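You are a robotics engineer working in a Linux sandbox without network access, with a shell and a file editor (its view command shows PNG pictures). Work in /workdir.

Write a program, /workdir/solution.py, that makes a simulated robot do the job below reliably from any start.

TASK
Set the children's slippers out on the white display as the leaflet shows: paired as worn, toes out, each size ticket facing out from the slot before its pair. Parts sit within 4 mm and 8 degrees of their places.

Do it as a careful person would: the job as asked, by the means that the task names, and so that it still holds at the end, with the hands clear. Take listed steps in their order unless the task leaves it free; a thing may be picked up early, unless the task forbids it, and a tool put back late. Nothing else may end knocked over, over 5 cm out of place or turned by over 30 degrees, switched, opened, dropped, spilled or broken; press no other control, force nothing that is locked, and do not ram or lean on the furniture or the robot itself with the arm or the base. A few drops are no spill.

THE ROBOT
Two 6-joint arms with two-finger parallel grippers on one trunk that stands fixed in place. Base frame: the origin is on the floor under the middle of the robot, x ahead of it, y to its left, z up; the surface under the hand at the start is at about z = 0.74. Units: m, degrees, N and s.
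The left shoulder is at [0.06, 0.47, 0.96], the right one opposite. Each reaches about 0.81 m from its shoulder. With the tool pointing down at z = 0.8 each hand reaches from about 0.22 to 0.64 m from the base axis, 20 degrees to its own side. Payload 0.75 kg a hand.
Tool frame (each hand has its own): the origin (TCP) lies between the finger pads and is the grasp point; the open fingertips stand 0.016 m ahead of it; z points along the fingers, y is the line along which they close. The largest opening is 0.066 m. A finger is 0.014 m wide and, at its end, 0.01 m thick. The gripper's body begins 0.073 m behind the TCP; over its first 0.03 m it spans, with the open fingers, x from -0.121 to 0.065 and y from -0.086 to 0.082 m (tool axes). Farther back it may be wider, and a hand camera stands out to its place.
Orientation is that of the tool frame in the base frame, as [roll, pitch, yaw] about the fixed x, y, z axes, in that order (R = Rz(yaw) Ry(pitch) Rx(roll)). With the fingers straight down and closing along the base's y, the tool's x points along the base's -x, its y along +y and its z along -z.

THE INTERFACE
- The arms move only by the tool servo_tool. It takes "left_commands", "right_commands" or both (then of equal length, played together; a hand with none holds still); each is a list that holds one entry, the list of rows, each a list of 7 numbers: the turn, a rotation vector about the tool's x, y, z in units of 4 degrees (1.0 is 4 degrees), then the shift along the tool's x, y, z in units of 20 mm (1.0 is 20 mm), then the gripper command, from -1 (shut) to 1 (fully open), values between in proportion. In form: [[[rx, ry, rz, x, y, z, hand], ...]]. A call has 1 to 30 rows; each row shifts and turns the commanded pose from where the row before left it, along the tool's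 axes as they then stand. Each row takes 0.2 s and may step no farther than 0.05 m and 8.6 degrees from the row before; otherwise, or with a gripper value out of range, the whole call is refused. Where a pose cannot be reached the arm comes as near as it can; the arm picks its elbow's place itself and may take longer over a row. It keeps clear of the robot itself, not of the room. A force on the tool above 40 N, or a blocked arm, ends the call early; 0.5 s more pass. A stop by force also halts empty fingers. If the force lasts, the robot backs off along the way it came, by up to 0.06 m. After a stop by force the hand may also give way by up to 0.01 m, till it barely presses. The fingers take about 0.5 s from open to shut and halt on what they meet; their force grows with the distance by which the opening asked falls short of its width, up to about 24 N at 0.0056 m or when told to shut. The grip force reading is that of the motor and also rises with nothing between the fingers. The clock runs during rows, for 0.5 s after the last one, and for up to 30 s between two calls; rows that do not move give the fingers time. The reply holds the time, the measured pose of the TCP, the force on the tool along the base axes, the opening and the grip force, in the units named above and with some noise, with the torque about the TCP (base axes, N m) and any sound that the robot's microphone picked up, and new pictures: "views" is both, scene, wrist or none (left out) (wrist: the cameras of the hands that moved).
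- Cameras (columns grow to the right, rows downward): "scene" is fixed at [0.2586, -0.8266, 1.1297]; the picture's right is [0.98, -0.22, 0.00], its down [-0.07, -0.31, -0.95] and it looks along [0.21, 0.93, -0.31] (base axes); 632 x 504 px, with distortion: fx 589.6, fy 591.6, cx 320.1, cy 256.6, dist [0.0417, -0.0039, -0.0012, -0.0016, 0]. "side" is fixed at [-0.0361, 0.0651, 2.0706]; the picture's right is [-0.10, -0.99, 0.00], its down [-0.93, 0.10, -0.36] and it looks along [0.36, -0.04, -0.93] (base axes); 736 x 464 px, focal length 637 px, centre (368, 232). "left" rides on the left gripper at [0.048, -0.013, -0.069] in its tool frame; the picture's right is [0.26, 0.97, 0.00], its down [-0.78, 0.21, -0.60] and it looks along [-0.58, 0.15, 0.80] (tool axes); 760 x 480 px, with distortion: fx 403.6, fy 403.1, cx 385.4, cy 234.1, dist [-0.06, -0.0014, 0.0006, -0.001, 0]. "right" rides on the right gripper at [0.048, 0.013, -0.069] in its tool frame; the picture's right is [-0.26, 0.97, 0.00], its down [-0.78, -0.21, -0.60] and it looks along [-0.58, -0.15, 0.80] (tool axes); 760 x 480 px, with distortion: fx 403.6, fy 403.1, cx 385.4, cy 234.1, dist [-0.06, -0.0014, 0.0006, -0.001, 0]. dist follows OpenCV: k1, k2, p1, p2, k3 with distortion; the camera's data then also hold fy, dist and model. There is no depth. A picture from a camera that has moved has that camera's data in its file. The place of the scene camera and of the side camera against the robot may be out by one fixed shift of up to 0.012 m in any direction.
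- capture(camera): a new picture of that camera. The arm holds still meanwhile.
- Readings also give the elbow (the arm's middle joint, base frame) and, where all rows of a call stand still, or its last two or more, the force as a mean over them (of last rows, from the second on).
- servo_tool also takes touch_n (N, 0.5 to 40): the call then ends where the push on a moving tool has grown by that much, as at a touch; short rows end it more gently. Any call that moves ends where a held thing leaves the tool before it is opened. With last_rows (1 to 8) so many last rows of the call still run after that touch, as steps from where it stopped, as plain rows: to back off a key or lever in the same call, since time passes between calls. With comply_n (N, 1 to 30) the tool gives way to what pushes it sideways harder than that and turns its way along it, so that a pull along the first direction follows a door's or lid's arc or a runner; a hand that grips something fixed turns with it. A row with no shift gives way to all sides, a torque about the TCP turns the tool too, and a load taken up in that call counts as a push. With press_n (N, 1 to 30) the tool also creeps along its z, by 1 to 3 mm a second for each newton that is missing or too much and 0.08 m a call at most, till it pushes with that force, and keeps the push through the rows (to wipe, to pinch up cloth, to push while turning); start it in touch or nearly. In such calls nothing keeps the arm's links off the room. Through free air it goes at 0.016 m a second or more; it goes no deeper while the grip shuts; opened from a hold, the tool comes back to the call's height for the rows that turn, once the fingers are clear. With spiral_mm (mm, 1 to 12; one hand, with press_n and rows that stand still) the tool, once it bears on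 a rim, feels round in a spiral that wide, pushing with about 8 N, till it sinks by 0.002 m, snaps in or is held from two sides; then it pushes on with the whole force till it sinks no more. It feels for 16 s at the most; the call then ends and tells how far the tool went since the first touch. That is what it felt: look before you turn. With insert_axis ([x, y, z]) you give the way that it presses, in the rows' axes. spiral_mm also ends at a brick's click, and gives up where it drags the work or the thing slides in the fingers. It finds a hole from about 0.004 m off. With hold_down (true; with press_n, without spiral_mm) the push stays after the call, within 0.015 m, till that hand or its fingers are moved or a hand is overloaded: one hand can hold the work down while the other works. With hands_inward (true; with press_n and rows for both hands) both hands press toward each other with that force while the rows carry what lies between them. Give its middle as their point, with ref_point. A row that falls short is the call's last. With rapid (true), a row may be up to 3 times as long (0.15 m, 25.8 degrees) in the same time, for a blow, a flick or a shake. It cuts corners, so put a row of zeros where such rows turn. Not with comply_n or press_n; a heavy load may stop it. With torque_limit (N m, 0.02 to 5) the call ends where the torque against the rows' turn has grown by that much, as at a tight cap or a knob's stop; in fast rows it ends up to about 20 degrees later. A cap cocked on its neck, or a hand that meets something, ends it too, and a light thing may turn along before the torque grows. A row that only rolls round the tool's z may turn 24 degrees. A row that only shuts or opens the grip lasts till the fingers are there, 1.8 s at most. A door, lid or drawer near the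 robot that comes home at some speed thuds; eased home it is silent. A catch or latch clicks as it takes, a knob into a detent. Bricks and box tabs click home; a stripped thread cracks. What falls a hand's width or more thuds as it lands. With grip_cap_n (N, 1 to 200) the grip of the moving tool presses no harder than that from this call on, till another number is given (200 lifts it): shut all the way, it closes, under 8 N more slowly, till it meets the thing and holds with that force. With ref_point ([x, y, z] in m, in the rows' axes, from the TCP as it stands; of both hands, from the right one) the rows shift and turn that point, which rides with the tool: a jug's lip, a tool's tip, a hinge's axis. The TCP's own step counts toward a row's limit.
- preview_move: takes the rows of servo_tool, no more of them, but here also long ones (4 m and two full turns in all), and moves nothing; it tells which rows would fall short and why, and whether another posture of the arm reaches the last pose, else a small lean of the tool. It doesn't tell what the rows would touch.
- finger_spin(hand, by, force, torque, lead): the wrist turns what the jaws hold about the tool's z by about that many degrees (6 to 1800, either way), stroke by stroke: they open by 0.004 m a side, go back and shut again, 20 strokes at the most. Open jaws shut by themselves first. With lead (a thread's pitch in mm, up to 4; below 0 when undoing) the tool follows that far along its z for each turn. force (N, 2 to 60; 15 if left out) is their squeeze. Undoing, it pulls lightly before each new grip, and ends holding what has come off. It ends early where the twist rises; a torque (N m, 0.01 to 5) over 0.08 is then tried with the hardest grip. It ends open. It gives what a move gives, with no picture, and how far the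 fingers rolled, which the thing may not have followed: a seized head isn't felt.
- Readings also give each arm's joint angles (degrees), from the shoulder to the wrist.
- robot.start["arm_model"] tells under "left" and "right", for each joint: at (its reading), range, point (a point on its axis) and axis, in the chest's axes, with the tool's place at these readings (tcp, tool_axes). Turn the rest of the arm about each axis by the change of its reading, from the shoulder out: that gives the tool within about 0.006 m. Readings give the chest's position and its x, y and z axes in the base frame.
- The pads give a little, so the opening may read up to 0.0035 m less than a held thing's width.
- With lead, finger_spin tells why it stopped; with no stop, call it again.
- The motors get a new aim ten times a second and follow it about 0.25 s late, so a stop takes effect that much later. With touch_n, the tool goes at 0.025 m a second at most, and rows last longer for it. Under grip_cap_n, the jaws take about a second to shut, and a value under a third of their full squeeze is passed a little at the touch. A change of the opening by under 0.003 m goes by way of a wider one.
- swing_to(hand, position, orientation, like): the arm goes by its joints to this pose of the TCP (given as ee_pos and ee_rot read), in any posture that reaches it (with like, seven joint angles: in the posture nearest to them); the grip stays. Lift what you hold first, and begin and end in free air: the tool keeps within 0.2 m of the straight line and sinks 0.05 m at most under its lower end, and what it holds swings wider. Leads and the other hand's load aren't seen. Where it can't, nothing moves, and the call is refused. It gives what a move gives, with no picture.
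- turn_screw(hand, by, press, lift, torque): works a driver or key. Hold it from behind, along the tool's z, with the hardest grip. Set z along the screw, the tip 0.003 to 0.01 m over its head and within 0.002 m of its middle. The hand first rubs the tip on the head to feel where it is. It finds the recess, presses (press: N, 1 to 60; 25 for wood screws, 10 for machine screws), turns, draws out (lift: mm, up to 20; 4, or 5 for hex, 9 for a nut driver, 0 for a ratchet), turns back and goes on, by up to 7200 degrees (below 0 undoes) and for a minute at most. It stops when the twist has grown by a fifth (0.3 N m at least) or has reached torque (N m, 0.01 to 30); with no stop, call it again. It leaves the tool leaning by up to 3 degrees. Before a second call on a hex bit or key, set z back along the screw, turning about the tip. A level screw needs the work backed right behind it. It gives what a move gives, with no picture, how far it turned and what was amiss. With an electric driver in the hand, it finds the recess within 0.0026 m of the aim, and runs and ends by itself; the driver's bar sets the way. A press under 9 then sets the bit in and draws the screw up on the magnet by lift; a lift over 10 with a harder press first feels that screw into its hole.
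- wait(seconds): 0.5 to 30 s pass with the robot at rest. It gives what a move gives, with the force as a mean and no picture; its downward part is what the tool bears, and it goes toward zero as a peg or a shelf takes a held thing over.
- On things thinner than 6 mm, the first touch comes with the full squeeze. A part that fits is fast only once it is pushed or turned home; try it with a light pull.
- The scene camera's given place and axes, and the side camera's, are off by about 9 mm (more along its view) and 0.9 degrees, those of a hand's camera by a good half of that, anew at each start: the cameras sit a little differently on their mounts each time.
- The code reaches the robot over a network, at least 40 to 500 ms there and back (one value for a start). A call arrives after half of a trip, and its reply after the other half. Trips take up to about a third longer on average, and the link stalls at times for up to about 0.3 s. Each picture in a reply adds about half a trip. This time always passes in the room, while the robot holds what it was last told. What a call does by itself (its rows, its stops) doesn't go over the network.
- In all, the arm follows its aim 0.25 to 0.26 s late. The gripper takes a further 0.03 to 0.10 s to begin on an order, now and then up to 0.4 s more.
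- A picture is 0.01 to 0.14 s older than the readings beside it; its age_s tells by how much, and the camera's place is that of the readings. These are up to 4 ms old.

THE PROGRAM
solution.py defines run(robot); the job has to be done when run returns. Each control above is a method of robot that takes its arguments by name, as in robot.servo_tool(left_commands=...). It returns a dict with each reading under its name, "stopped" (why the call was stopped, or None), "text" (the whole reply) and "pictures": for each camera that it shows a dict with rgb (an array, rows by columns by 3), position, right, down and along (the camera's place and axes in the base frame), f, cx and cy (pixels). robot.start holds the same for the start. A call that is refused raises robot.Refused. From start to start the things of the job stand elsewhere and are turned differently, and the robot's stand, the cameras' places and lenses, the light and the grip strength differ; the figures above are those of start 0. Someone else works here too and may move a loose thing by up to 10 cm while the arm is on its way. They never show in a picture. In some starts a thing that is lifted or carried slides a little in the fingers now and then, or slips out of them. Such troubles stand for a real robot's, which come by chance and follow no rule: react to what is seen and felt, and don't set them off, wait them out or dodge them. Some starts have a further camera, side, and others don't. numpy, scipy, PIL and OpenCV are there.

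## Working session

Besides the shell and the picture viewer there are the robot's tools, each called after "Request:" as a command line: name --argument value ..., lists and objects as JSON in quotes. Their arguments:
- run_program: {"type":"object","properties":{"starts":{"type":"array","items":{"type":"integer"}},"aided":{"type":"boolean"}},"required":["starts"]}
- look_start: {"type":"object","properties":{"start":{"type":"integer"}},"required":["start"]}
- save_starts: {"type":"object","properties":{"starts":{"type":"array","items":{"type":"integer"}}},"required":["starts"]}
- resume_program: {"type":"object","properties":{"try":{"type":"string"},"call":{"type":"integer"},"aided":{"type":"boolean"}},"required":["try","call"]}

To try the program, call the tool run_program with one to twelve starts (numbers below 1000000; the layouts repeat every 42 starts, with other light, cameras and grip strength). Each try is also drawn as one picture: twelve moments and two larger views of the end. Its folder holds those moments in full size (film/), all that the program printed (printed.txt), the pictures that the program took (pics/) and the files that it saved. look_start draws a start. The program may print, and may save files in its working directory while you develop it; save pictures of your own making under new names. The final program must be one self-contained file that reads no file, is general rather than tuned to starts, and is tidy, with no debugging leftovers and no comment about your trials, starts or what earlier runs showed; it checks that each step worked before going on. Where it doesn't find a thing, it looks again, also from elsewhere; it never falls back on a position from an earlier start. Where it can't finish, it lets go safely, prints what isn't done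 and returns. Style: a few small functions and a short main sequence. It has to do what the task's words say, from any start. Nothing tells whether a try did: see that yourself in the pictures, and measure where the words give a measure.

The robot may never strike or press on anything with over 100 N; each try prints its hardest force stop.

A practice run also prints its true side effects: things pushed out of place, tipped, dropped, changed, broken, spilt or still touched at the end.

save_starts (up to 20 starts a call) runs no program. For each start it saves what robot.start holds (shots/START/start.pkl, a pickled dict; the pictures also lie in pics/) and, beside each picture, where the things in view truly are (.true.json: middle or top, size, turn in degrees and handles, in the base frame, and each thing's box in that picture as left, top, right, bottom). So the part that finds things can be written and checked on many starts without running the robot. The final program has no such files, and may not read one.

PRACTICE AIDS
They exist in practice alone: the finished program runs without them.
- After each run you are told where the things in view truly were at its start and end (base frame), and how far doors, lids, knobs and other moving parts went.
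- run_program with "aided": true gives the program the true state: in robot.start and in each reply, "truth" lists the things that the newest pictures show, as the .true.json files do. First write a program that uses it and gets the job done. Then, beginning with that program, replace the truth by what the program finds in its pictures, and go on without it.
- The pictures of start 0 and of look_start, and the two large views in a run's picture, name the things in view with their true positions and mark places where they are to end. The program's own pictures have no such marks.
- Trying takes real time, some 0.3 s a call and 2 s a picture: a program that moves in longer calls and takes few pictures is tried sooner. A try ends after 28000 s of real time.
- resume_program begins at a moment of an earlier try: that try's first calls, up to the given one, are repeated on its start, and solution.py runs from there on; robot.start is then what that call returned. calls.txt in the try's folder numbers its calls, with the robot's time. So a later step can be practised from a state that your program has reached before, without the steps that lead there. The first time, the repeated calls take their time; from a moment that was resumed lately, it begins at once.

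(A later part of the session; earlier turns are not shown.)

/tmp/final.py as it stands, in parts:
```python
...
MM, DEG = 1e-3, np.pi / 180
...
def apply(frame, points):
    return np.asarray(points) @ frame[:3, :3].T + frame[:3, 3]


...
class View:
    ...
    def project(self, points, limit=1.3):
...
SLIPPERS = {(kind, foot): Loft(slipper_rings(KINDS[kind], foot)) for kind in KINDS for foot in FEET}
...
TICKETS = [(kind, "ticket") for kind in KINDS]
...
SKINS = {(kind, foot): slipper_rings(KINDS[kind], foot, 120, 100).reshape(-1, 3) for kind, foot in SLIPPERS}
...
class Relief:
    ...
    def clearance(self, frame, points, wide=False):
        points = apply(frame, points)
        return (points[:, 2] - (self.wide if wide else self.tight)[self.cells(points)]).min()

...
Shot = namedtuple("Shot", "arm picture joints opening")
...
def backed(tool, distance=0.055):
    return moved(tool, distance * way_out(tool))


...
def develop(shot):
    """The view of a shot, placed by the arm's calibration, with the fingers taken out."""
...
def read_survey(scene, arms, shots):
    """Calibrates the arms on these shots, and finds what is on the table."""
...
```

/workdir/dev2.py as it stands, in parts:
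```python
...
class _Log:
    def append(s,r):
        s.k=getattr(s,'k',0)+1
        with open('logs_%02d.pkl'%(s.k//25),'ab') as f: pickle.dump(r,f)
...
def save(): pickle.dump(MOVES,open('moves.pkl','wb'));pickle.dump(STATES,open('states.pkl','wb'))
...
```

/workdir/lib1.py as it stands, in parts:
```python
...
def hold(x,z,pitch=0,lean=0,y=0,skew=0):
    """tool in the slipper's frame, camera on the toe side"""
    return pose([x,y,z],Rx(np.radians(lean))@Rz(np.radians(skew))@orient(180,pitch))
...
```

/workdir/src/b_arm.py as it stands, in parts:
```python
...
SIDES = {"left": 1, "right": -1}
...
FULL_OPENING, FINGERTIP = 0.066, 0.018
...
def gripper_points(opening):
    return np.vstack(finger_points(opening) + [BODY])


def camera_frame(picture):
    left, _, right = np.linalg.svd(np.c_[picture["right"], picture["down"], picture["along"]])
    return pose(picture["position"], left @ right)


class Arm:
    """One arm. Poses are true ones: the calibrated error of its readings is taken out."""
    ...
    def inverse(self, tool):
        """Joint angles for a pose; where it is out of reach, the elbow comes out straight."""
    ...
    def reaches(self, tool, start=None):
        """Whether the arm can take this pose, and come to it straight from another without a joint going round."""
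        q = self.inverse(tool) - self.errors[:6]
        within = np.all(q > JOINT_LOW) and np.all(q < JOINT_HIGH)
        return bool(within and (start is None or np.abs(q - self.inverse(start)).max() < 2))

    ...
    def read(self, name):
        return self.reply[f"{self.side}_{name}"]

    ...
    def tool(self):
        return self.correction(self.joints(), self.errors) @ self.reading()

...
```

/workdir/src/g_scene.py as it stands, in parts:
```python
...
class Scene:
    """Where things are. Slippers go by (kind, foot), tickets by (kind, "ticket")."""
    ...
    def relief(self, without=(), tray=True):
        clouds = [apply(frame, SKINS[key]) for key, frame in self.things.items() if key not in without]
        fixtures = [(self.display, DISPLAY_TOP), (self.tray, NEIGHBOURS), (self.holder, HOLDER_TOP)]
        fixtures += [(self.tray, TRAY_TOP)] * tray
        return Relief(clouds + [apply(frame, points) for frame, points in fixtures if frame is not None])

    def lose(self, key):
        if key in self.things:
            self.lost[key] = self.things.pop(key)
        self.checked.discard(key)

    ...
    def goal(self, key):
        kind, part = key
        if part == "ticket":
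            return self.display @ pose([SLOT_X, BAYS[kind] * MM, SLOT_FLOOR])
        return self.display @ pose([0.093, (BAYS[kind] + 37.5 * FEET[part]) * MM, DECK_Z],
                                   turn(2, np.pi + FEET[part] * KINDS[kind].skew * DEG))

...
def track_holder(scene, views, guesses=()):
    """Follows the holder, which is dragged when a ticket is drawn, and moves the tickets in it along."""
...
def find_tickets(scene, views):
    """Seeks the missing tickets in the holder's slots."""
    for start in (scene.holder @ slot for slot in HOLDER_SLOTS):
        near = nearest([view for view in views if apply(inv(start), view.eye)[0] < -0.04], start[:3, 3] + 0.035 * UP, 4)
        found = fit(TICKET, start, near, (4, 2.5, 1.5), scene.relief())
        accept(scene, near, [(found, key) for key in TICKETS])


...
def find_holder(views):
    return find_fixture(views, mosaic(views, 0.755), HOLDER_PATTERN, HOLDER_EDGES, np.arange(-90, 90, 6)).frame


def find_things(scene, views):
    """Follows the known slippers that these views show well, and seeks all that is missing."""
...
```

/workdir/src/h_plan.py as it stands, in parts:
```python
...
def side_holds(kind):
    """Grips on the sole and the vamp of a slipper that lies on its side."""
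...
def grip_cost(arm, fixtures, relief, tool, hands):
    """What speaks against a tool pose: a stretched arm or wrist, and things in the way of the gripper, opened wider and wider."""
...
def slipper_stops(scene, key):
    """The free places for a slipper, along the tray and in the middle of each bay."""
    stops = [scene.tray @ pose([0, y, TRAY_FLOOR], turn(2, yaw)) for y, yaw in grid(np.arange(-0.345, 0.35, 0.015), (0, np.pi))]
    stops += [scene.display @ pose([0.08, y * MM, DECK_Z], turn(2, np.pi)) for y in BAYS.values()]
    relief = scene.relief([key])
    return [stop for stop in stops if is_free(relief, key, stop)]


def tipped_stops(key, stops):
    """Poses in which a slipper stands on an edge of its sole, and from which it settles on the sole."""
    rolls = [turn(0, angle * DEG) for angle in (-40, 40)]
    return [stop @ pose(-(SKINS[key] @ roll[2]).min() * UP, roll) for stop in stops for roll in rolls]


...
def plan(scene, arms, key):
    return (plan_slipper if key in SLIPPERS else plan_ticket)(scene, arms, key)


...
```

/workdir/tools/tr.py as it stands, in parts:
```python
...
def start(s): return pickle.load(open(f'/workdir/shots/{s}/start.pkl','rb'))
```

```bash
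cd /workdir && cat src/b_arm.py | cut -c1-170; head -12 runs/037_start91/calls.txt | cut -c1-200; grep -n "capture" runs/037_start91/calls.txt | awk -F: '{print $2}' | awk '{printf "%s(%s) ", $1,$2}' | head -c 3000; echo; ls runs/037_start91/pics | grep png | sort -n | tr '\n' ' '
```

```text
# ---------------------------------------------------------------- the arms

SIDES = {"left": 1, "right": -1}
UPPER_ARM, FOREARM, HAND = np.array([0.06, 0.0, 0.3]), 0.3, 0.2
JOINT_LOW = np.array([-120, -60, 24, -115, 12, -170]) * DEG
JOINT_HIGH = np.array([120, 69.3, 150, 115, 122, 170]) * DEG
JOINT_STEP = np.array([3.5, 3.5, 4.5, 6, 6, 7]) * DEG
FULL_OPENING, FINGERTIP = 0.066, 0.018
POINTING_DOWN = np.diag([-1.0, 1.0, -1.0])
# How far the soft joints lie off their command, by weight and by friction, at half a metre's reach.
SAG = np.array([0, 1.0, 0.4, 0, 0, 0]) * DEG
FRICTION = np.array([0.05, 0.7, 0.38, 0.2, 0.25, 0.2]) * DEG
FINE_JOINTS = np.eye(6)[[0, 3, 4]]
TOUCH = 18  # N; more than the joints' friction shows


def finger_points(opening):
    """Points on each of the two fingers, in the tool frame."""
    back, across, out = grid(np.r_[0:36:4, 40:80:8] * MM, np.linspace(-1, 1, 5), [0, 1]).T
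    x = 0.002 + 0.07 * back + across * (0.0045 + 0.26 * back)
    y = opening / 2 + 0.001 + out * (0.0035 + 0.38 * back * (1 - 0.55 * np.abs(across)))
    return [np.c_[x, side * y, FINGERTIP - back] for side in (1, -1)]


BODY = np.vstack([grid(np.linspace(-28, 28, 5), np.linspace(-82, 82, 13), [-74, -108]),
                  grid(np.linspace(32, 68, 4), np.linspace(-30, 30, 6), [-62, -88]),
                  grid(np.linspace(-121, -60, 5), np.linspace(-35, 35, 6), [-90, -140])]) * MM


def gripper_points(opening):
    return np.vstack(finger_points(opening) + [BODY])


def camera_frame(picture):
    left, _, right = np.linalg.svd(np.c_[picture["right"], picture["down"], picture["along"]])
    return pose(picture["position"], left @ right)


class Arm:
    """One arm. Poses are true ones: the calibrated error of its readings is taken out."""

    def __init__(self, robot, side):
        self.robot, self.side, self.reply, self.other = robot, side, robot.start, None
        self.home = pose([0.28, 0.54 * SIDES[side], 1.03], POINTING_DOWN)
        self.load = self.held = None  # the thing in the fingers, and its pose in the tool frame
        self.shoulder = np.array([0.06, 0.47 * SIDES[side], 0.96])
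        self.errors = np.zeros(12)  # of the six joint readings, then of the camera's mount
        self.white = np.zeros(3, np.float32)  # the log colour of the deck in its camera
        self.lens_mount = inv(self.reading()) @ camera_frame(robot.start["pictures"][side])
        self.aim = self.forward(self.inverse(self.reading()) - 0.6 * SAG)  # the pose commanded
        self.goal, self.opening = self.reading(), FULL_OPENING  # the true pose that this is meant to give
        self.sense, self.lead = np.zeros(6), np.zeros(6)  # the way each joint last turned, and its learnt lag
        self.adrift = False  # whether the robot has changed the commanded pose by itself

    def forward(self, q):
        waist = turn(2, q[0])
        forearm = waist @ turn(1, q[1] + q[2])
        axes = forearm @ turn(2, q[3]) @ turn(1, q[4]) @ turn(2, q[5])
        wrist = self.shoulder + waist @ turn(1, q[1]) @ UPPER_ARM + FOREARM * forearm[:, 2]
        return pose(wrist + HAND * axes[:, 2], axes)

    def inverse(self, tool):
        """Joint angles for a pose; where it is out of reach, the elbow comes out straight."""
        wrist = tool[:3, 3] - HAND * tool[:3, 2] - self.shoulder
        upper, kink = norm(UPPER_ARM), np.arctan2(UPPER_ARM[0], UPPER_ARM[2])
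        bend = np.arccos(np.clip((wrist @ wrist - upper ** 2 - FOREARM ** 2) / (2 * upper * FOREARM), -1, 1))
        waist = np.arctan2(wrist[1], wrist[0])
        lift = (np.arctan2(norm(wrist[:2]), wrist[2])
                - np.arctan2(FOREARM * np.sin(bend), upper + FOREARM * np.cos(bend)))
        rest = (turn(2, waist) @ turn(1, lift + bend)).T @ tool[:3, :3]
        return np.array([waist, lift - kink, bend + kink, np.arctan2(rest[1, 2], rest[0, 2]),
                         np.arccos(np.clip(rest[2, 2], -1, 1)), np.arctan2(rest[2, 1], -rest[2, 0])])

    def reaches(self, tool, start=None):
        """Whether the arm can take this pose, and come to it straight from another without a joint going round."""
        q = self.inverse(tool) - self.errors[:6]
        within = np.all(q > JOINT_LOW) and np.all(q < JOINT_HIGH)
        return bool(within and (start is None or np.abs(q - self.inverse(start)).max() < 2))

    def sweep(self, start, end):
        """Poses along the way that turns all joints evenly, the start left out."""
        first, last = self.inverse(start), self.inverse(end)
        count = int(np.abs((last - first) / JOINT_STEP).max()) + 1
        return [self.forward(q) for q in np.linspace(first, last, count + 1)[1:]]

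    def read(self, name):
        return self.reply[f"{self.side}_{name}"]

    def reading(self):
        return pose(self.read("ee_pos"), Rotation.from_euler("xyz", self.read("ee_rot"), degrees=True).as_matrix())

    def joints(self):
        signs = np.where([1, 0, 0, 1, 0, 1], -SIDES[self.side], 1)
        return np.delete(self.read("joint angles"), 2) * DEG * signs

    def correction(self, q, errors):
        return self.forward(q + errors[:6]) @ inv(self.forward(q))

    @property
    def tool(self):
        return self.correction(self.joints(), self.errors) @ self.reading()

    def camera(self, q, given, errors):
        """The true pose of the hand camera, from the one that came with its picture."""
        return self.correction(q, errors) @ given @ moved(np.eye(4), errors[6:])

    def aim_for(self, tool):
        """The pose to command next, so that the tool comes to this one."""
        q, load = self.inverse(tool), np.ones(6)
        load[1] = norm((tool[:3, 3] - self.shoulder)[:2]) / 0.5
        self.sense, self.goal = np.clip(self.sense + (q - self.inverse(self.goal)) / (0.3 * DEG), -1, 1), tool
        return self.forward(q - self.errors[:6] + self.lead + load * (FRICTION * self.sense - SAG))

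    def follow(self, tools, rest=0, **options):
        """Moves through these poses. Tells whether it got through without a stop."""
        rows, grip = [], self.opening / FULL_OPENING * 2 - 1
        for tool in tools:
            for aim in between(self.aim, self.aim_for(tool), 0.045, 8.3 * DEG):
                step = offset(np.eye(4), inv(self.aim) @ aim)
                rows.append([*(step[3:] / (4 * DEG)).tolist(), *(step[:3] / 0.02).tolist(), grip])
                self.aim = aim
        rows += [[0.0] * 6 + [grip]] * rest
        for first in range(0, len(rows), 30):
            self.reply = self.robot.servo_tool(**{f"{self.side}_commands": [rows[first:first + 30]]}, **options)
            if self.reply["stopped"]:
                self.aim, self.adrift = self.aim_for(self.tool), True
                return False
        if norm(offset(self.goal, self.tool) * [1, 1, 1, 0.15, 0.15, 0.15]) > 0.04:
            self.aim, self.adrift = self.aim_for(self.tool), True
            self.realign()
            raise Trouble(f"the {self.side} arm has not followed")
        return True

    def realign(self):
        """Sets the commanded pose anew where it is no longer known; the hand is in free air."""
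        if self.adrift:
            angles = Rotation.from_matrix(self.aim[:3, :3]).as_euler("xyz", degrees=True)
            with contextlib.suppress(self.robot.Refused):
                self.reply = self.robot.swing_to(hand=self.side, position=self.aim[:3, 3].tolist(),
                                                 orientation=angles.tolist(), like=list(self.read("joint angles")))
                self.adrift = False

    def go(self, tools, **options):
        if not self.follow(tools, **options):
            raise Trouble(f"the {self.side} arm was stopped: {self.reply['stopped']}")

    def slide(self, tool, step=0.012):
        self.go(between(self.goal, tool, step))

    def approach(self, tool, away, gaps, **options):
        """Comes to a pose from one direction, and learns the joints' lag at these mm before it."""
        for gap in gaps:
            self.slide(moved(tool, gap * MM * away))
            self.lead += 0.7 * np.clip(self.inverse(self.goal) - self.inverse(self.tool), -2 * DEG, 2 * DEG)
        return self.follow(between(self.goal, tool, 0.012), **options)

    def trim(self, ways, within, point=(0, 0, 0)):
        """Brings a point of the tool onto its goal along some directions, by the joints that stick least."""
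        q, target = self.inverse(self.goal), apply(self.goal, point)
        slopes = np.array([ways @ (apply(self.forward(q + 1e-4 * joint), point) - target) / 1e-4 for joint in FINE_JOINTS])
        for _ in range(6):
            error = ways @ (target - apply(self.tool, point))
            if norm(error) < within:
                return True
            self.lead += 0.7 * np.clip(error, -0.003, 0.003) @ np.linalg.pinv(slopes) @ FINE_JOINTS
            self.go([self.goal])
        return False

    def grip(self, opening, **options):
        self.opening = float(np.clip(opening, 0, FULL_OPENING))
        self.follow([], rest=2, **options)
        return self.read("grip_width")
1 4.2 s servo_tool
2 9.1 s servo_tool
3 12.6 s servo_tool
4 13.6 s servo_tool
5 13.6 s capture
6 15.2 s servo_tool
7 16.2 s servo_tool
8 16.3 s capture
9 19.1 s servo_tool
10 20.1 s servo_tool
11 20.2 s capture
12 26.0 s servo_tool
5(13.6) 8(16.3) 11(20.2) 14(27.1) 18(39.8) 21(44.3) 24(47.9) 27(51.4) 30(55.5) 33(62.8) 36(65.4) 39(68.9) 42(71.8) 46(80.7) 49(83.3) 52(87.0) 55(93.9) 59(106.4) 62(110.9) 65(114.6) 68(118.1) 71(122.3) 74(129.5) 77(132.2) 80(135.7) 83(138.6) 86(172.5) 89(175.9) 92(179.4) 95(183.0) 98(201.8) 101(206.2) 104(212.9) 107(216.7) 110(235.4) 113(238.7) 116(242.0) 119(245.3) 124(259.1) 127(262.1) 131(269.3) 134(273.2) 138(283.6) 141(289.9) 144(292.9) 147(296.8) 150(311.2) 152(314.8) 168(337.7) 171(341.4) 175(354.7) 177(360.4) 202(404.5) 204(411.2) 218(432.2) 221(435.6) 224(438.9) 227(442.5) 230(446.5) 233(454.3) 250(480.3) 253(483.7) 256(487.9) 259(491.3) 262(497.4) 264(500.7) 278(523.9) 281(527.3) 284(531.5) 287(535.0) 290(544.3) 292(549.5) 296(560.3) 299(565.5) 302(568.9) 305(572.0) 308(575.6) 311(600.2) 313(605.7) 324(621.7) 327(625.5) 330(629.3) 333(633.5) 336(651.9) 338(657.8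) 355(693.5) 358(703.0) 378(728.2) 381(731.6) 386(749.5) 389(758.0) 407(782.9) 410(786.5) 413(789.7) 416(793.0) 420(824.4) 422(828.5) 441(857.1) 444(860.4) 447(865.0) 450(868.4) 453(894.8) 456(898.3) 459(901.5) 462(904.0) 465(906.8) 468(922.9) 471(926.3) 474(929.2) 477(931.8) 480(934.7) 483(950.3) 485(954.6) 505(979.8) 508(983.4) 511(988.0) 514(991.3) 517(996.9) 520(1000.3) 522(1003.3) 535(1019.9) 546(1031.1) 552(1039.7) 555(1042.5) 558(1072.3) 561(1075.3) 563(1079.6) 576(1097.4) 585(1106.2) 594(1130.0) 597(1137.5) 600(1141.2) 604(1153.0) 607(1175.0) 611(1185.5) 613(1191.8) 631(1216.1) 636(1221.3) 641(1231.8) 644(1234.6) 647(1239.0) 650(1242.1) 652(1248.8) 661(1264.0) 668(1271.1) 673(1279.1) 676(1283.1) 679(1287.2) 682(1290.4) 684(1293.2) 693(1304.7) 699(1311.5) 704(1320.1) 707(1322.9) 712(1339.7) 715(1343.5) 718(1356.0) 728(1369.2) 733(1375.2) 738(1404.8) 741(1408.1) 743(1410.4) 752(1424.6) 757(1430.4) 763(1439.4) 766(1442.0) 771(1478.5) 775(1487.8) 777(1491.6) 786(1506.2) 792(1512.5) 799(1549.8) 802(1553.5) 805(1565.7) 816(1578.6) 821(1584.2) 829(1606.9) 834(1623.9) 838(1637.0) 841(1640.2) 844(1644.5) 847(1647.9) 850(1651.8) 853(1655.2) 856(1658.7) 859(1662.3) 862(1665.4) 865(1668.8) 870(1685.0) 873(1688.1) 876(1692.8) 879(1696.1) 883(1706.9) 886(1709.5) 890(1719.8) 893(1722.4) 899(1742.8) 902(1745.4) 
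000_left.png 000_right.png 000_scene.png 000_side.png 006_left.png 010_left.png 013_left.png 017_left.png 023_left.png 027_left.png 030_left.png 034_left.png 037_left.png 042_left.png 045_left.png 049_left.png 052_left.png 057_right.png 061_right.png 064_right.png 068_right.png 074_right.png 077_right.png 081_right.png 084_right.png 088_right.png 092_right.png 095_right.png 099_right.png 102_right.png 106_right.png 109_right.png 112_right.png 116_right.png 120_right.png 123_right.png 127_right.png 130_right.png 134_right.png 137_right.png 140_right.png 143_right.png 149_left.png 152_left.png 157_right.png 160_right.png 165_left.png 168_left.png 171_left.png 174_left.png 178_left.png 180_left.png 197_left.png 200_left.png 205_right.png 207_right.png 234_left.png 236_left.png 251_left.png 254_left.png 258_left.png 261_left.png 264_left.png 267_left.png 285_left.png 288_left.png 291_left.png 294_left.png 298_left.png 300_left.png 315_left.png 318_left.png 321_left.png 324_left.png 327_left.png 329_left.png 334_left.png 337_left.png 340_left.png 343_left.png 346_left.png 350_left.png 352_left.png 363_left.png 366_left.png 369_left.png 373_left.png 376_left.png 378_left.png 396_right.png 399_right.png 420_right.png 423_right.png 429_left.png 432_left.png 450_left.png 454_left.png 457_left.png 460_left.png 464_right.png 467_right.png 486_right.png 489_right.png 492_right.png 495_right.png 499_right.png 502_right.png 505_right.png 508_right.png 511_right.png 514_right.png 517_right.png 520_right.png 523_right.png 526_right.png 530_right.png 532_right.png 552_right.png 555_right.png 558_right.png 561_right.png 564_right.png 568_right.png 570_right.png 583_right.png 594_right.png 600_right.png 603_right.png 607_right.png 610_right.png 612_right.png 625_right.png 634_right.png 644_left.png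 647_left.png 650_left.png 654_right.png 657_right.png 661_right.png 664_right.png 682_right.png 687_right.png 692_right.png 695_right.png 698_right.png 701_right.png 703_right.png 713_right.png 720_right.png 725_right.png 728_right.png 731_right.png 734_right.png 736_right.png 745_right.png 751_right.png 756_right.png 759_right.png 765_left.png 768_left.png 771_left.png 781_left.png 786_left.png 792_left.png 795_left.png 797_left.png 806_left.png 811_left.png 817_left.png 820_left.png 826_right.png 830_right.png 832_right.png 841_right.png 847_right.png 854_left.png 857_left.png 861_left.png 872_left.png 877_left.png 885_right.png 890_left.png 894_left.png 897_left.png 901_left.png 904_left.png 907_left.png 910_left.png 913_left.png 916_left.png 919_left.png 922_left.png 927_right.png 930_right.png 933_right.png 936_right.png 940_left.png 943_left.png 947_left.png 950_left.png 957_right.png 960_right.png 
```

```bash
cd /workdir && python3 - <<'E'
from PIL import Image, ImageDraw
ns=['327_left','329_left','334_left','340_left','346_left','350_left','352_left','363_left','366_left','369_left','373_left','376_left']
W=Image.new('RGB',(1520,4*320))
for i,n in enumerate(ns):
    im=Image.open(f'runs/037_start91/pics/{n}.png').convert('RGB').resize((506,320));ImageDraw.Draw(im).text((5,5),n,fill='yellow')
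    W.paste(im,((i%3)*506,(i//3)*320))
W.save('v/f91_a.png')
E
sed -n 284,340p runs/037_start91/calls.txt | tr '\n' ';' | sed 's/servo_tool/sv/g'; cat runs/037_start91/pics/363_left.json | head -c 900
```

```text
284 531.5 s capture;285 533.9 s sv;286 534.9 s sv;287 535.0 s capture;288 543.2 s sv;289 544.2 s sv;290 544.3 s capture;291 549.4 s sv;292 549.5 s capture;293 551.2 s sv;294 559.3 s sv;295 560.3 s sv;296 560.3 s capture;297 564.5 s sv;298 565.5 s sv;299 565.5 s capture;300 567.9 s sv;301 568.9 s sv;302 568.9 s capture;303 571.0 s sv;304 571.9 s sv;305 572.0 s capture;306 574.5 s sv;307 575.5 s sv;308 575.6 s capture;309 599.2 s sv;310 600.1 s sv;311 600.2 s capture;312 605.6 s sv;313 605.7 s capture;314 606.7 s sv;315 607.7 s sv;316 608.9 s sv;317 610.0 s sv;318 615.5 s sv;319 616.5 s sv;320 618.0 s sv;321 619.0 s swing_to;322 620.6 s sv;323 621.6 s sv;324 621.7 s capture;325 624.4 s sv;326 625.4 s sv;327 625.5 s capture;328 628.2 s sv;329 629.2 s sv;330 629.3 s capture;331 632.5 s sv;332 633.4 s sv;333 633.5 s capture;334 650.9 s sv;335 651.9 s sv;336 651.9 s capture;337 657.7 s sv;338 657.8 s capture;339 658.9 s sv;340 659.8 s sv;{"position": [0.4297, 0.2655, 1.0313], "right": [0.9282, 0.3707, -0.0299], "down": [0.3711, -0.918, 0.1398], "along": [0.0244, -0.1409, -0.9898], "f": 403.6, "cx": 385.4, "cy": 234.1, "fy": 403.1, "dist": [-0.06, -0.0014, 0.0006, -0.001, 0], "model": "radial", "age_s": 0.037}
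```

View /workdir/v/f91_a.png

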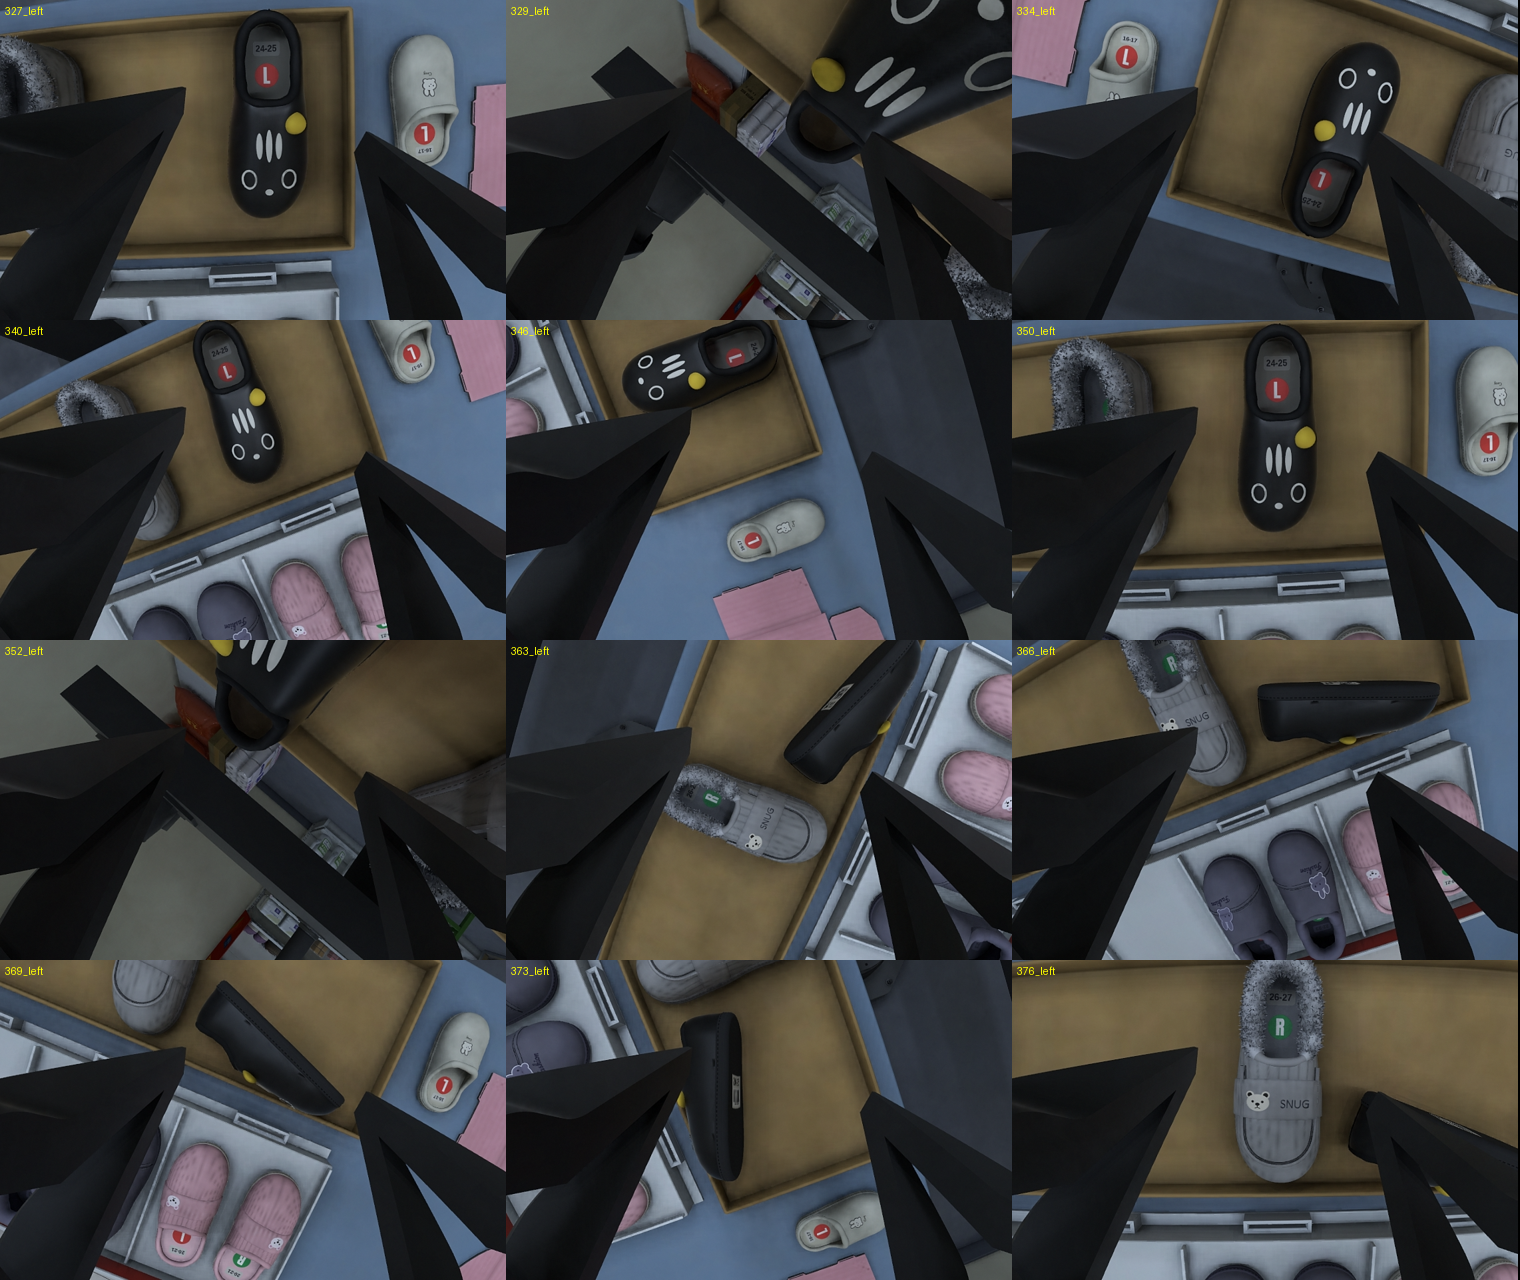

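```bash
cd /workdir && cat src/f_survey.py; cat x5.py; sed -n 1,79p src/a_geometry.py | grep -n "^def\|^[A-Z]"; nproc; cat tools/dv.py | head -40
```

```text
# ---------------------------------------------------------------- survey and calibration

# For the right arm, mirrored for the left: target x, y and distance in cm, slant, bearing, roll.
SURVEY = [(42, -42, 28, 0, 0, 0), (60, -36, 30, 30, 180, 0), (53, -35, 26, 26, 270, 330), (42, -35, 26, 30, 300, 210),
          (46, -30, 26, 30, 210, 150), (42, -30, 28, 0, 0, 90), (42, -20, 26, 30, 0, 150), (50, -10, 26, 30, 120, 180),
          (42, 0, 26, 30, 180, 120), (60, -15, 30, 30, 180, 330), (42, -18, 28, 0, 0, 330), (42, -6, 28, 0, 0, 270),
          (60, 3, 30, 30, 200, 270)]
ERROR_SPREAD = np.r_[np.full(6, 1.5 * DEG), np.full(3, 0.006), np.full(3, 0.5 * DEG)]


def survey(arm, shift):
    """Shots of the table from many postures, all shifted alike."""
    relief, mirror, shots = Relief([CLUTTER]), -SIDES[arm.side], []
    for x, y, distance, slant, bearing, roll in SURVEY:
        target = (np.array([x, y, 77]) / 100 + shift) * [1, mirror, 1]
        tool = aim_camera(arm, target, distance / 100, slant * DEG, mirror * bearing * DEG, mirror * roll * DEG)
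        if arm.reaches(tool):
            travel(arm, relief, tool)
            arm.go([], rest=2)
            shots.append(take_shot(arm))
    return shots


def features(view):
    """Directions, in the camera's axes, of the distinct spots of a picture, and what they look like."""
    grey = (255 * (view.rgb.mean(2) / 255) ** 0.7).astype(np.uint8)
    spots, marks = cv2.SIFT_create(1200, contrastThreshold=0.015).detectAndCompute(grey, None)
    slopes = view.slopes(np.array([spot.pt for spot in spots]) - 0.25)
    return unit(np.c_[slopes, np.ones(len(spots))]), np.sqrt(marks / marks.sum(1, keepdims=True))


def common_spots(views, found, most=80):
    """Pairs of directions toward spots that look alike in two views and lie at about the same place."""
    (rays, marks), (other_rays, other_marks) = found
    likeness = marks @ other_marks.T
    best, (runner_up, winner) = likeness.argmax(1), np.partition(likeness, -2, axis=1)[:, -2:].T
    pairs = np.stack([rays, other_rays[best]], 1)
    places = [view.on_level(pairs[:, k] @ view.frame[:3, :3].T, 0.78) for k, view in enumerate(views)]
    good = ((1 - winner < 0.64 * (1 - runner_up)) & (likeness.argmax(0)[best] == np.arange(len(best)))
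            & (norm(rays - other_rays[best], axis=1) > 0.02) & (norm(places[0] - places[1], axis=1) < 0.09))
    return pairs[np.flatnonzero(good)[np.argsort(-winner[good])[:most * (good.sum() >= 8)]]]


def calibrate(arms, shots):
    """Sets the errors of both arms so that the rays to each common spot meet."""
    views, given = [develop(shot) for shot in shots], [camera_frame(shot.picture) for shot in shots]
    found, index, rays = [features(view) for view in views], [], []
    for i, j in itertools.combinations(range(len(shots)), 2):
        rays.append(common_spots((views[i], views[j]), (found[i], found[j])))
        index += [(i, j)] * len(rays[-1])
    index, rays = np.array(index), np.vstack(rays)

    def misses(errors):
        errors = dict(zip(arms, errors.reshape(2, -1) * ERROR_SPREAD))
        frames = np.array([shot.arm.camera(shot.joints, frame, errors[shot.arm]) for shot, frame in zip(shots, given)])
        one, other = np.einsum("nkij,nkj->kni", frames[index, :3, :3], rays)
        base = frames[index[:, 1], :3, 3] - frames[index[:, 0], :3, 3]
        planes = np.cross(base, one), np.cross(base, other)
        return np.sum(planes[0] * other, 1) / norm(np.hstack(planes), axis=1)

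    errors = np.zeros(24)
    for scale in np.geomspace(0.05, 0.002, 14):
        miss = misses(errors)
        slopes = np.array([misses(errors + 1e-4 * step) - miss for step in np.eye(24)]) / 1e-4
        weighted = slopes / (scale ** 2 + miss ** 2) / 10
        errors -= np.linalg.solve(weighted @ slopes.T + np.eye(24), weighted @ miss + errors)
    for arm, found in zip(arms, errors.reshape(2, -1)):
        arm.errors = found * ERROR_SPREAD
    return np.median(np.abs(misses(errors)))


# practice: slippers are laid on their side, and the program has to right them
import random
RNG=random.Random()
def lay(scene,arms,key):
    inspect(scene,arms,key);relief=scene.relief([key]);real=scene.goal
    stops=[s for s in slipper_stops(scene) if is_free(relief,key,s)];RNG.shuffle(stops)
    for stop in stops[:8]:
        roll=turn(0,RNG.choice((-1,1))*78*DEG)
        goal=stop@pose(axes=turn(2,RNG.uniform(-.3,.3)))@pose((.012-(SKINS[key]@roll[2]).min())*UP-.025*roll[:,2]*[1,1,0],roll)
        scene.goal=lambda k:goal if k==key else real(k)
        try: cost,legs=cheapest(scene,arms,key,slipper_holds(*key),[])
        finally: del scene.goal
        if legs and cost<GRAZING:
            carry(scene,key,legs[0]);scene.lose(key);return True
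def run(robot):
    spy=CTX['robot']=Spy(robot);RNG.seed(str(robot.start['left_ee_pos']))
    arms,scene=[Arm(spy,side) for side in SIDES],Scene();arms[0].other,arms[1].other=arms[1],arms[0]
    try:
        get_bearings(scene,arms);todo=list(SLIPPERS);RNG.shuffle(todo)
        for key in todo:
            if spy.last['time_s']>1100: break
            try:
                note('LAY',sk(key))
                if not lay(scene,arms,key): note('cannot lay')
            except Trouble:
                for a in arms: let_go(scene,a)
            MARGINS[:]=.006;set_out(scene,arms,[key]);note('DONE',sk(key),scene.in_place(key))
    except Exception: traceback.print_exc()
    finally: save()
3:Lengths are in metres and angles in radians, save in the tables marked mm.
16:MM, DEG = 1e-3, np.pi / 180
17:UP = np.array([0.0, 0.0, 1.0])
18:TABLE_Z = 0.74
27:def pose(place=(0, 0, 0), axes=np.eye(3)):
33:def turn(axis, angle):
42:def apply(frame, points):
46:def unit(vectors):
50:def heading(frame):
54:def offset(start, end):
60:def moved(frame, step):
66:def between(start, end, step=0.02, angle=6 * DEG):
73:def grid(*axes):
77:def rim(low, high, z):
2
import sys,glob,pickle,time,os;sys.path.insert(0,'/workdir/tools')
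for f in sorted(glob.glob('/workdir/src/[a-y]_*.py')): exec(compile(open(f).read(),f,'exec'))
exec(open('/workdir/dev0.py').read())
from mont import mont
from tr import truth,start
def gam(im,g=.65): return (255*(im/255.)**g).astype(np.uint8)
def log(run):
    if os.path.exists(rdir(run)+'log.pkl'): return pickle.load(open(rdir(run)+'log.pkl','rb'))
    return list(records(run))
def records(run):
    for n in sorted(glob.glob(rdir(run)+'logs*.pkl')):
        f=open(n,'rb')
        while f.peek(1): yield pickle.load(f)
class Fake:
    def __init__(s,st): s.start=st
    def capture(s,camera): return s.r
def shots_of(L,st=None):
    R=Fake(L[0] if st is None else start(st));A={h:Arm(R,h) for h in SIDES};out=[]
    for r in L:
        h=next(iter(r['pictures']))
        if h not in A or r['tag']=='start': continue
        a=A[h];a.reply=R.r=r;out.append(take_shot(a));out[-1].picture['r']=r
    return list(A.values()),out
def dev(s):
    v=develop(s);v.r=s.picture['r'];v.tag=v.r['tag'];v.side=s.arm.side;v.shot=s;return v
def replay(L,st=0,errors=ERR0):
    A,S=shots_of(L,st)
    for a in A: a.errors=errors[a.side]
    return [dev(s) for s in S]
def loadrun(run):
    L=log(run);A,S=shots_of(L);f=rdir(run)+'err.pkl'
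    if not os.path.exists(f): calibrate(A,S[:26]);pickle.dump([a.errors for a in A],open(f,'wb'))
    for a,e in zip(A,pickle.load(open(f,'rb'))): a.errors=e
    T={}
    for r in L[:27]:
        for t in r.get('truth') or []: T[t['name']]=t
    return A,[dev(s) for s in S],T
def dots(im,v,P,c=(0,255,255),s=1,o=(0,0)):
    for u in v.project(P): cv2.circle(im,tuple(int(x) for x in np.round((u-o+.5)*s-.5)),0,c,-1)
def bgr(v): return gam(v.rgb[...,::-1]).copy()
```

```bash
cd /workdir && cat > tools/plain.py <<'E'
# rebuild shots from the pictures of a plain (unlogged) run
import sys,glob,pickle,os,json,time
for f in sorted(glob.glob('/workdir/src/[a-y]_*.py')): exec(compile(open(f).read(),f,'exec'))
from PIL import Image
class Fake:
    def __init__(s,st): s.start=st
def pic(f):
    d=json.load(open(f[:-4]+'.json'));d['rgb']=np.array(Image.open(f).convert('RGB'));return d
def base_start(st): return pickle.load(open(f'/workdir/shots/{st%42}/start.pkl','rb'))
def load(run,st):
    R=Fake(base_start(st));A={h:Arm(R,h) for h in SIDES};A['left'].other,A['right'].other=A['right'],A['left'];S={}
    for f in sorted(glob.glob(f'/workdir/runs/{run}_start{st}/pics/*.png'),key=lambda f:int(os.path.basename(f).split('_')[0])):
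        n,h=os.path.basename(f)[:-4].split('_');n=int(n)
        if n==0 or h not in A: continue
        p=pic(f);a=A[h];S[n]=Shot(a,p,a.inverse(camera_frame(p)@inv(a.lens_mount)),0.066)
    return list(A.values()),S
def bearings(run,st):
    A,S=load(run,st);f=f'/workdir/runs/{run}_start{st}/off.pkl';scene=Scene()
    if os.path.exists(f):
        e,w,d=pickle.load(open(f,'rb'));scene.__dict__.update(d)
        for a,x,y in zip(A,e,w): a.errors,a.white=x,y
    else:
        read_survey(scene,A,list(S.values())[:26]);pickle.dump(([a.errors for a in A],[a.white for a in A],scene.__dict__),open(f,'wb'))
    return A,S,scene
def fmt(e): return np.round(np.r_[e[:3]*1e3,np.degrees(e[3:])],1).tolist()
def show(f): return (f[:3,3].round(3).tolist(),Rotation.from_matrix(f[:3,:3]).as_euler('xyz',degrees=True).round(0).tolist())
E
cat > /tmp/a.py <<'E'
exec(open('/workdir/tools/plain.py').read())
A,S,scene=bearings('037',91)
for k,f in scene.things.items(): print(k,show(f))
print(show(scene.tray),show(scene.display))
key=('black','left')
for k in SLIPPERS:
    if k[0] in('pink','purple'): scene.things[k]=scene.goal(k)
scene.lose(key)
V=[develop(S[n]) for n in (363,366,369,373)]
find_things(scene,V)
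print(show(scene.things[key]), show(inv(scene.tray)@scene.things[key]))
pickle.dump(scene.__dict__,open('/tmp/sc91.pkl','wb'))
print(plan(scene,A,key))
E
time python3 /tmp/a.py
```

```text
('purple', 'right') ([0.428, -0.181, 0.742], [-0.0, 0.0, -4.0])
('pink', 'right') ([0.431, 0.304, 0.742], [0.0, -0.0, 177.0])
('grey', 'right') ([0.43, 0.207, 0.743], [-0.0, 0.0, -1.0])
('black', 'right') ([0.427, -0.085, 0.743], [0.0, -0.0, 178.0])
('pink', 'left') ([0.428, 0.013, 0.743], [-0.0, 0.0, 2.0])
('purple', 'left') ([0.429, 0.11, 0.742], [0.0, -0.0, -178.0])
('grey', 'left') ([0.427, -0.278, 0.743], [0.0, -0.0, -180.0])
('black', 'left') ([0.419, 0.392, 0.742], [-0.0, 0.0, -3.0])
([0.429, 0.061, 0.738], [-0.0, 0.0, -0.0]) ([0.563, 0.126, 0.739], [-0.0, -0.0, 0.0])
([0.467, 0.351, 0.772], [102.0, -3.0, 69.0]) ([0.035, 0.289, 0.034], [102.0, -3.0, 69.0])
(np.float64(inf), [])
real	1m27.284s
user	1m38.026s
sys	0m3.322s
```

```bash
cd /workdir && cat > /tmp/b.py <<'E'
exec(open('/workdir/tools/plain.py').read())
A,S,scene=bearings('037',91);scene.__dict__.update(pickle.load(open('/tmp/sc91.pkl','rb')))
key=('black','left');fixtures,relief=scene.relief(scene.things),scene.relief([key])
arm=A[0];F=scene.things[key]
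def why(tool,hands):
    way=[backed(tool,g) for g in (0,.015,.035)]
    return 'down %.2f reach %s %s fix %.1f rel %.1f'%(tool[2,2],arm.reaches(tool),arm.reaches(backed(tool),tool),1e3*min(fixtures.clearance(s,hands[0]) for s in way),1e3*min(relief.clearance(s,hands[0]) for s in way)),(arm.inverse(tool)/DEG).round(0)
for h in side_holds('black'):
    hands=[gripper_points(min(h.width+.011,FULL_OPENING)+r) for r in (0,.004,.008)]
    print(round(h.width,4),why(F@h.frame,hands),grip_cost(arm,fixtures,relief,F@h.frame,hands))
stops=slipper_stops(scene,key);T=tipped_stops(key,stops);print(len(stops),len(T))
for h in side_holds('black'):
    c=np.array([grip_cost(arm,fixtures,relief,t@h.frame,hands) for t in T]);print(np.isfinite(c).sum(),c.min())
V=[develop(S[n]) for n in (363,366,369,373)]
ims=[]
for v in V:
    im=(255*(v.rgb[...,::-1]/255.)**.6).astype(np.uint8).copy()
    for u in v.project(apply(F,SKINS[key][::9])): cv2.circle(im,tuple(int(x) for x in u),0,(0,255,255),-1)
    ims.append(im)
cv2.imwrite('v/f91_b.png',np.vstack([np.hstack(ims[:2]),np.hstack(ims[2:])]))
E
time python3 /tmp/b.py
```

```text
0.0462 ('down 0.98 reach False False fix -149.4 rel -149.4', array([ -12.,  103.,   52., -172.,  143.,   87.])) inf
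0.0462 ('down 0.93 reach False False fix -156.1 rel -156.1', array([-22., 101.,  56., 151., 141.,  68.])) inf
0.0462 ('down 0.78 reach False False fix -168.9 rel -168.9', array([-32.,  94.,  61., 120., 134.,  54.])) inf
0.0462 ('down 0.98 reach False False fix -133.4 rel -133.4', array([ -12.,  103.,   52., -173.,  143.,  -92.])) inf
0.0462 ('down 0.90 reach False False fix -162.2 rel -162.2', array([  -2.,  102.,   49., -139.,  140.,  -76.])) inf
0.0462 ('down 0.72 reach False False fix -168.2 rel -168.2', array([   5.,   96.,   50., -112.,  133.,  -65.])) inf
0.0462 ('down -0.98 reach True True fix -10.2 rel -10.2', array([-16.,  42.,  83.,   4.,  67., -87.])) inf
0.0462 ('down -0.90 reach True True fix -10.9 rel -10.9', array([ -24.,   43.,   85.,   24.,   68., -103.])) inf
0.0462 ('down -0.72 reach True True fix -11.6 rel -11.6', array([ -32.,   48.,   84.,   41.,   74., -118.])) inf
0.0462 ('down -0.98 reach True True fix -10.2 rel -10.2', array([-16.,  41.,  83.,   4.,  67.,  93.])) inf
0.0462 ('down -0.93 reach True True fix -11.4 rel -11.4', array([ -7.,  44.,  80., -15.,  72., 108.])) inf
0.0462 ('down -0.78 reach True True fix -12.7 rel -12.7', array([  0.,  50.,  75., -31.,  81., 119.])) inf
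48 96
27 0.0
22 0.0
20 1.9880688616125495
27 0.0
16 0.0
0 inf
26 0.0
14 0.0
4 2.5151345869608157
26 0.0
19 0.0
20 1.9866319270380162
real	0m4.302s
user	0m4.836s
sys	0m0.403s
```

View /workdir/v/f91_b.png

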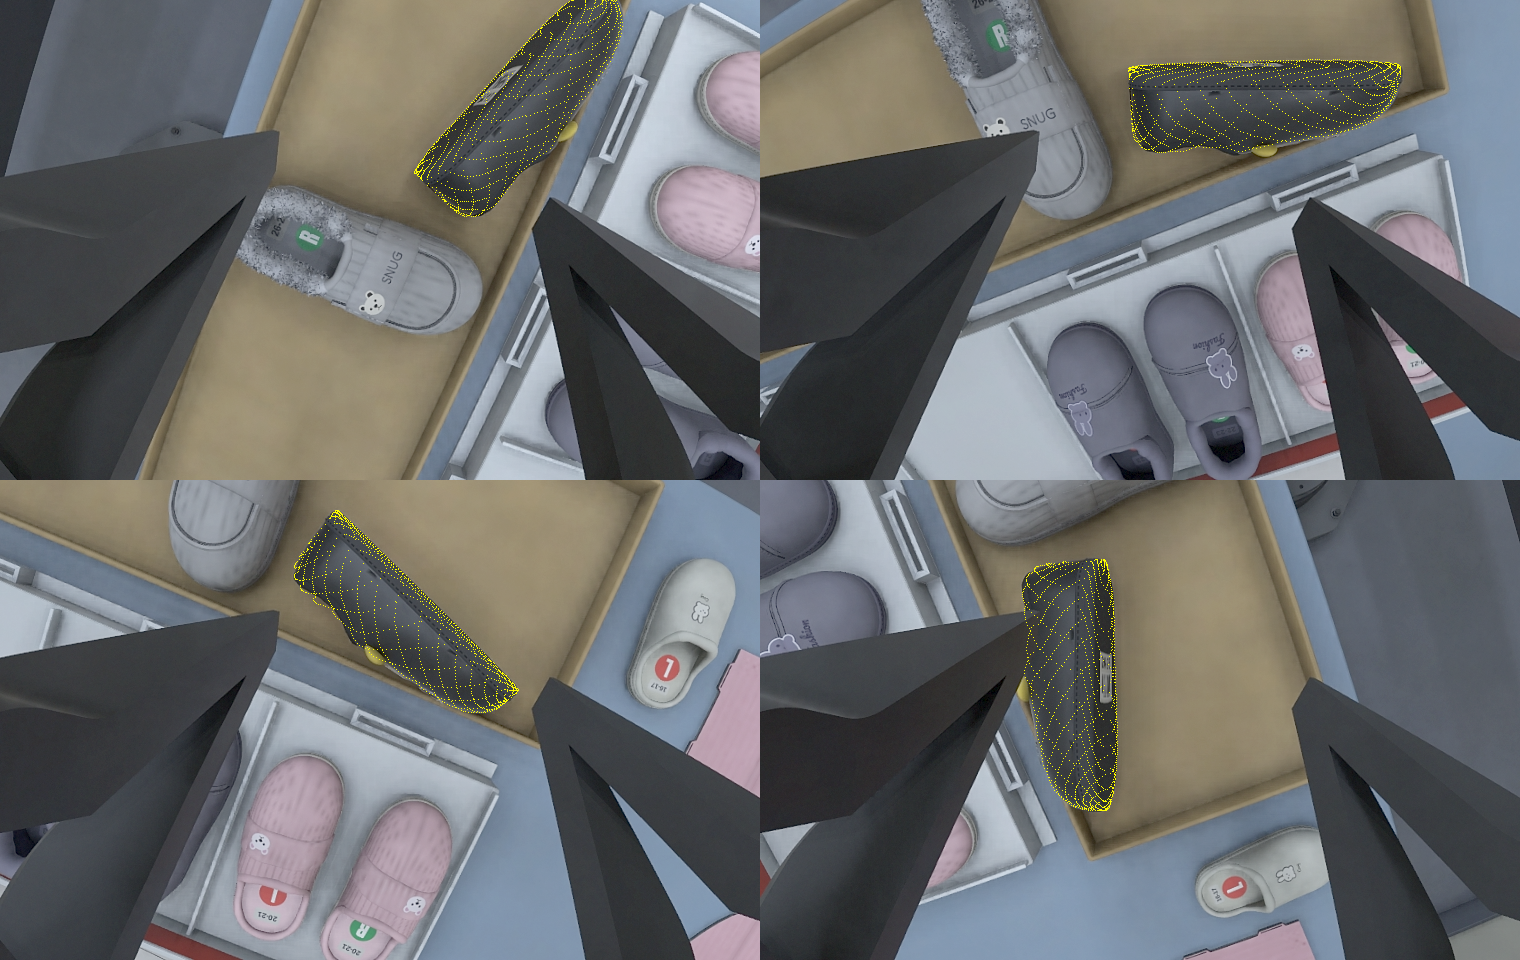

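```bash
cd /workdir; cat > /tmp/c.py <<'E'
exec(open('/workdir/tools/plain.py').read())
A,S,scene=bearings('037',91);scene.__dict__.update(pickle.load(open('/tmp/sc91.pkl','rb')))
bl=('black','left');F=scene.things[bl]
for k in SLIPPERS: scene.things[k]=scene.goal(k)
for k in TICKETS: print(k,show(scene.things[k]))
key=('purple','ticket')
def pr(p): print(round(p[0],1),[(l.arm.side,round(l.hold.cost,1),show(l.place)[0]) for l in p[1]])
for k in TICKETS: print(k,end=' ');pr(plan(scene,A,k))
scene.things[bl]=F
for k in TICKETS: print('with slipper',k,end=' ');pr(plan(scene,A,k))
for k in TICKETS:
    if k!=key: scene.things[k]=scene.goal(k)
pr(plan(scene,A,key))
scene.things[bl]=scene.goal(bl)
pr(plan(scene,A,key))
E
time python3 /tmp/c.py; ls runs/037_start105/pics | grep png | sort -n | tail -125 | sed 's/.png//;s/_left/L/;s/_right/R/' | tr '\n' ' '
```

```text
618R 622R 624R 633R 640R 647R 650R 654R 657R 659R 671R 680R 683R 686R 689R 694L 698L 701L 712L 725L 728L 731L 734L 736L 748L 753L 758L 761L 764L 767L 770L 773L 775L 785L 790L 795L 798L 802L 805L 808L 811L 814L 817L 820L 823L 828R 831R 834R 837R 842L 845L 849R 852R 856L 859L 862L 865L 869L 872L 875L 878L 881L 884L 887L 890L 894R 897R 900R 903R 909L 912L 916R 919R 923L 926L 929L 932L 935L 938L 940L 951L 958L 964L 967L 972R 976R 978R 989R 994R 1001L 1005L 1008L 1017L 1022L 1029L 1038R 1043L 1046L 1049L 1052L 1056L 1059L 1062L 1065L 1068L 1071L 1074L 1077L 1080L 1083L 1087L 1090L 1095R 1098R 1101R 1104R 1107R 1112L 1115L 1118L 1121L 1125L 1128L 1134R 1137R Traceback (most recent call last):
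  File "/tmp/c.py", line 5, in <module>
    for k in TICKETS: print(k,show(scene.things[k]))
                                   ~~~~~~~~~~~~^^^
KeyError: ('pink', 'ticket')

real	0m3.957s
user	0m4.485s
sys	0m0.248s
```

```bash
cd /workdir && cat > /tmp/c.py <<'E'
exec(open('/workdir/tools/plain.py').read())
A,S,scene=bearings('037',91);scene.__dict__.update(pickle.load(open('/tmp/sc91.pkl','rb')))
bl=('black','left');F=scene.things[bl]
print(show(scene.holder))
V=[develop(S[n]) for n in S if 106<=n<=143]
track_holder(scene,V);track_holder(scene,V,[find_holder(V)]);find_tickets(scene,V);print(show(scene.holder))
pickle.dump(scene.__dict__,open('/tmp/sc91.pkl','wb'))
for k in SLIPPERS: scene.things[k]=scene.goal(k)
for k in TICKETS: print(k,show(scene.things[k]))
key=('purple','ticket')
def pr(p): print(round(p[0],1),[(l.arm.side,round(l.hold.cost,1),show(l.place)[0]) for l in p[1]])
for k in TICKETS: print(k,end=' ');pr(plan(scene,A,k))
scene.things[bl]=F
for k in TICKETS: print('with slipper',k,end=' ');pr(plan(scene,A,k))
for k in TICKETS:
    if k!=key: scene.things[k]=scene.goal(k)
pr(plan(scene,A,key))
scene.things[bl]=scene.goal(bl)
pr(plan(scene,A,key))
E
time python3 /tmp/c.py
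python3 - <<'E'
from PIL import Image, ImageDraw
import glob
def m(run,ns,out,c=4,w=380,h=240):
    W=Image.new('RGB',(c*w,((len(ns)+c-1)//c)*h))
    for i,n in enumerate(ns):
        f=glob.glob(f'/workdir/runs/{run}/pics/{n:03d}_*.png')[0]
        im=Image.open(f).convert('RGB').point(lambda v:int(255*(v/255)**.7)).resize((w,h));ImageDraw.Draw(im).text((5,5),f.split('/')[-1],fill='yellow')
        W.paste(im,((i%c)*w,(i//c)*h))
    W.save(out)
m('037_start91',[102,106,109,112,116,120,123,127,130,134,137,140,143,654,657,661,664,682,687,692],'/workdir/v/f91_c.png')
m('037_start105',[654,657,659,671,680,683,686,689,694,698,701,712,725,728,731,734,736,748,753,758,761,764,767,770],'/workdir/v/f105_a.png')
E
```

```text
([0.596, -0.628, 0.74], [0.0, -0.0, -23.0])
([0.596, -0.628, 0.74], [0.0, -0.0, -23.0])Traceback (most recent call last):
  File "/tmp/c.py", line 9, in <module>
    for k in TICKETS: print(k,show(scene.things[k]))
                                   ~~~~~~~~~~~~^^^
KeyError: ('pink', 'ticket')

real	0m6.258s
user	0m6.850s
sys	0m0.488s
```

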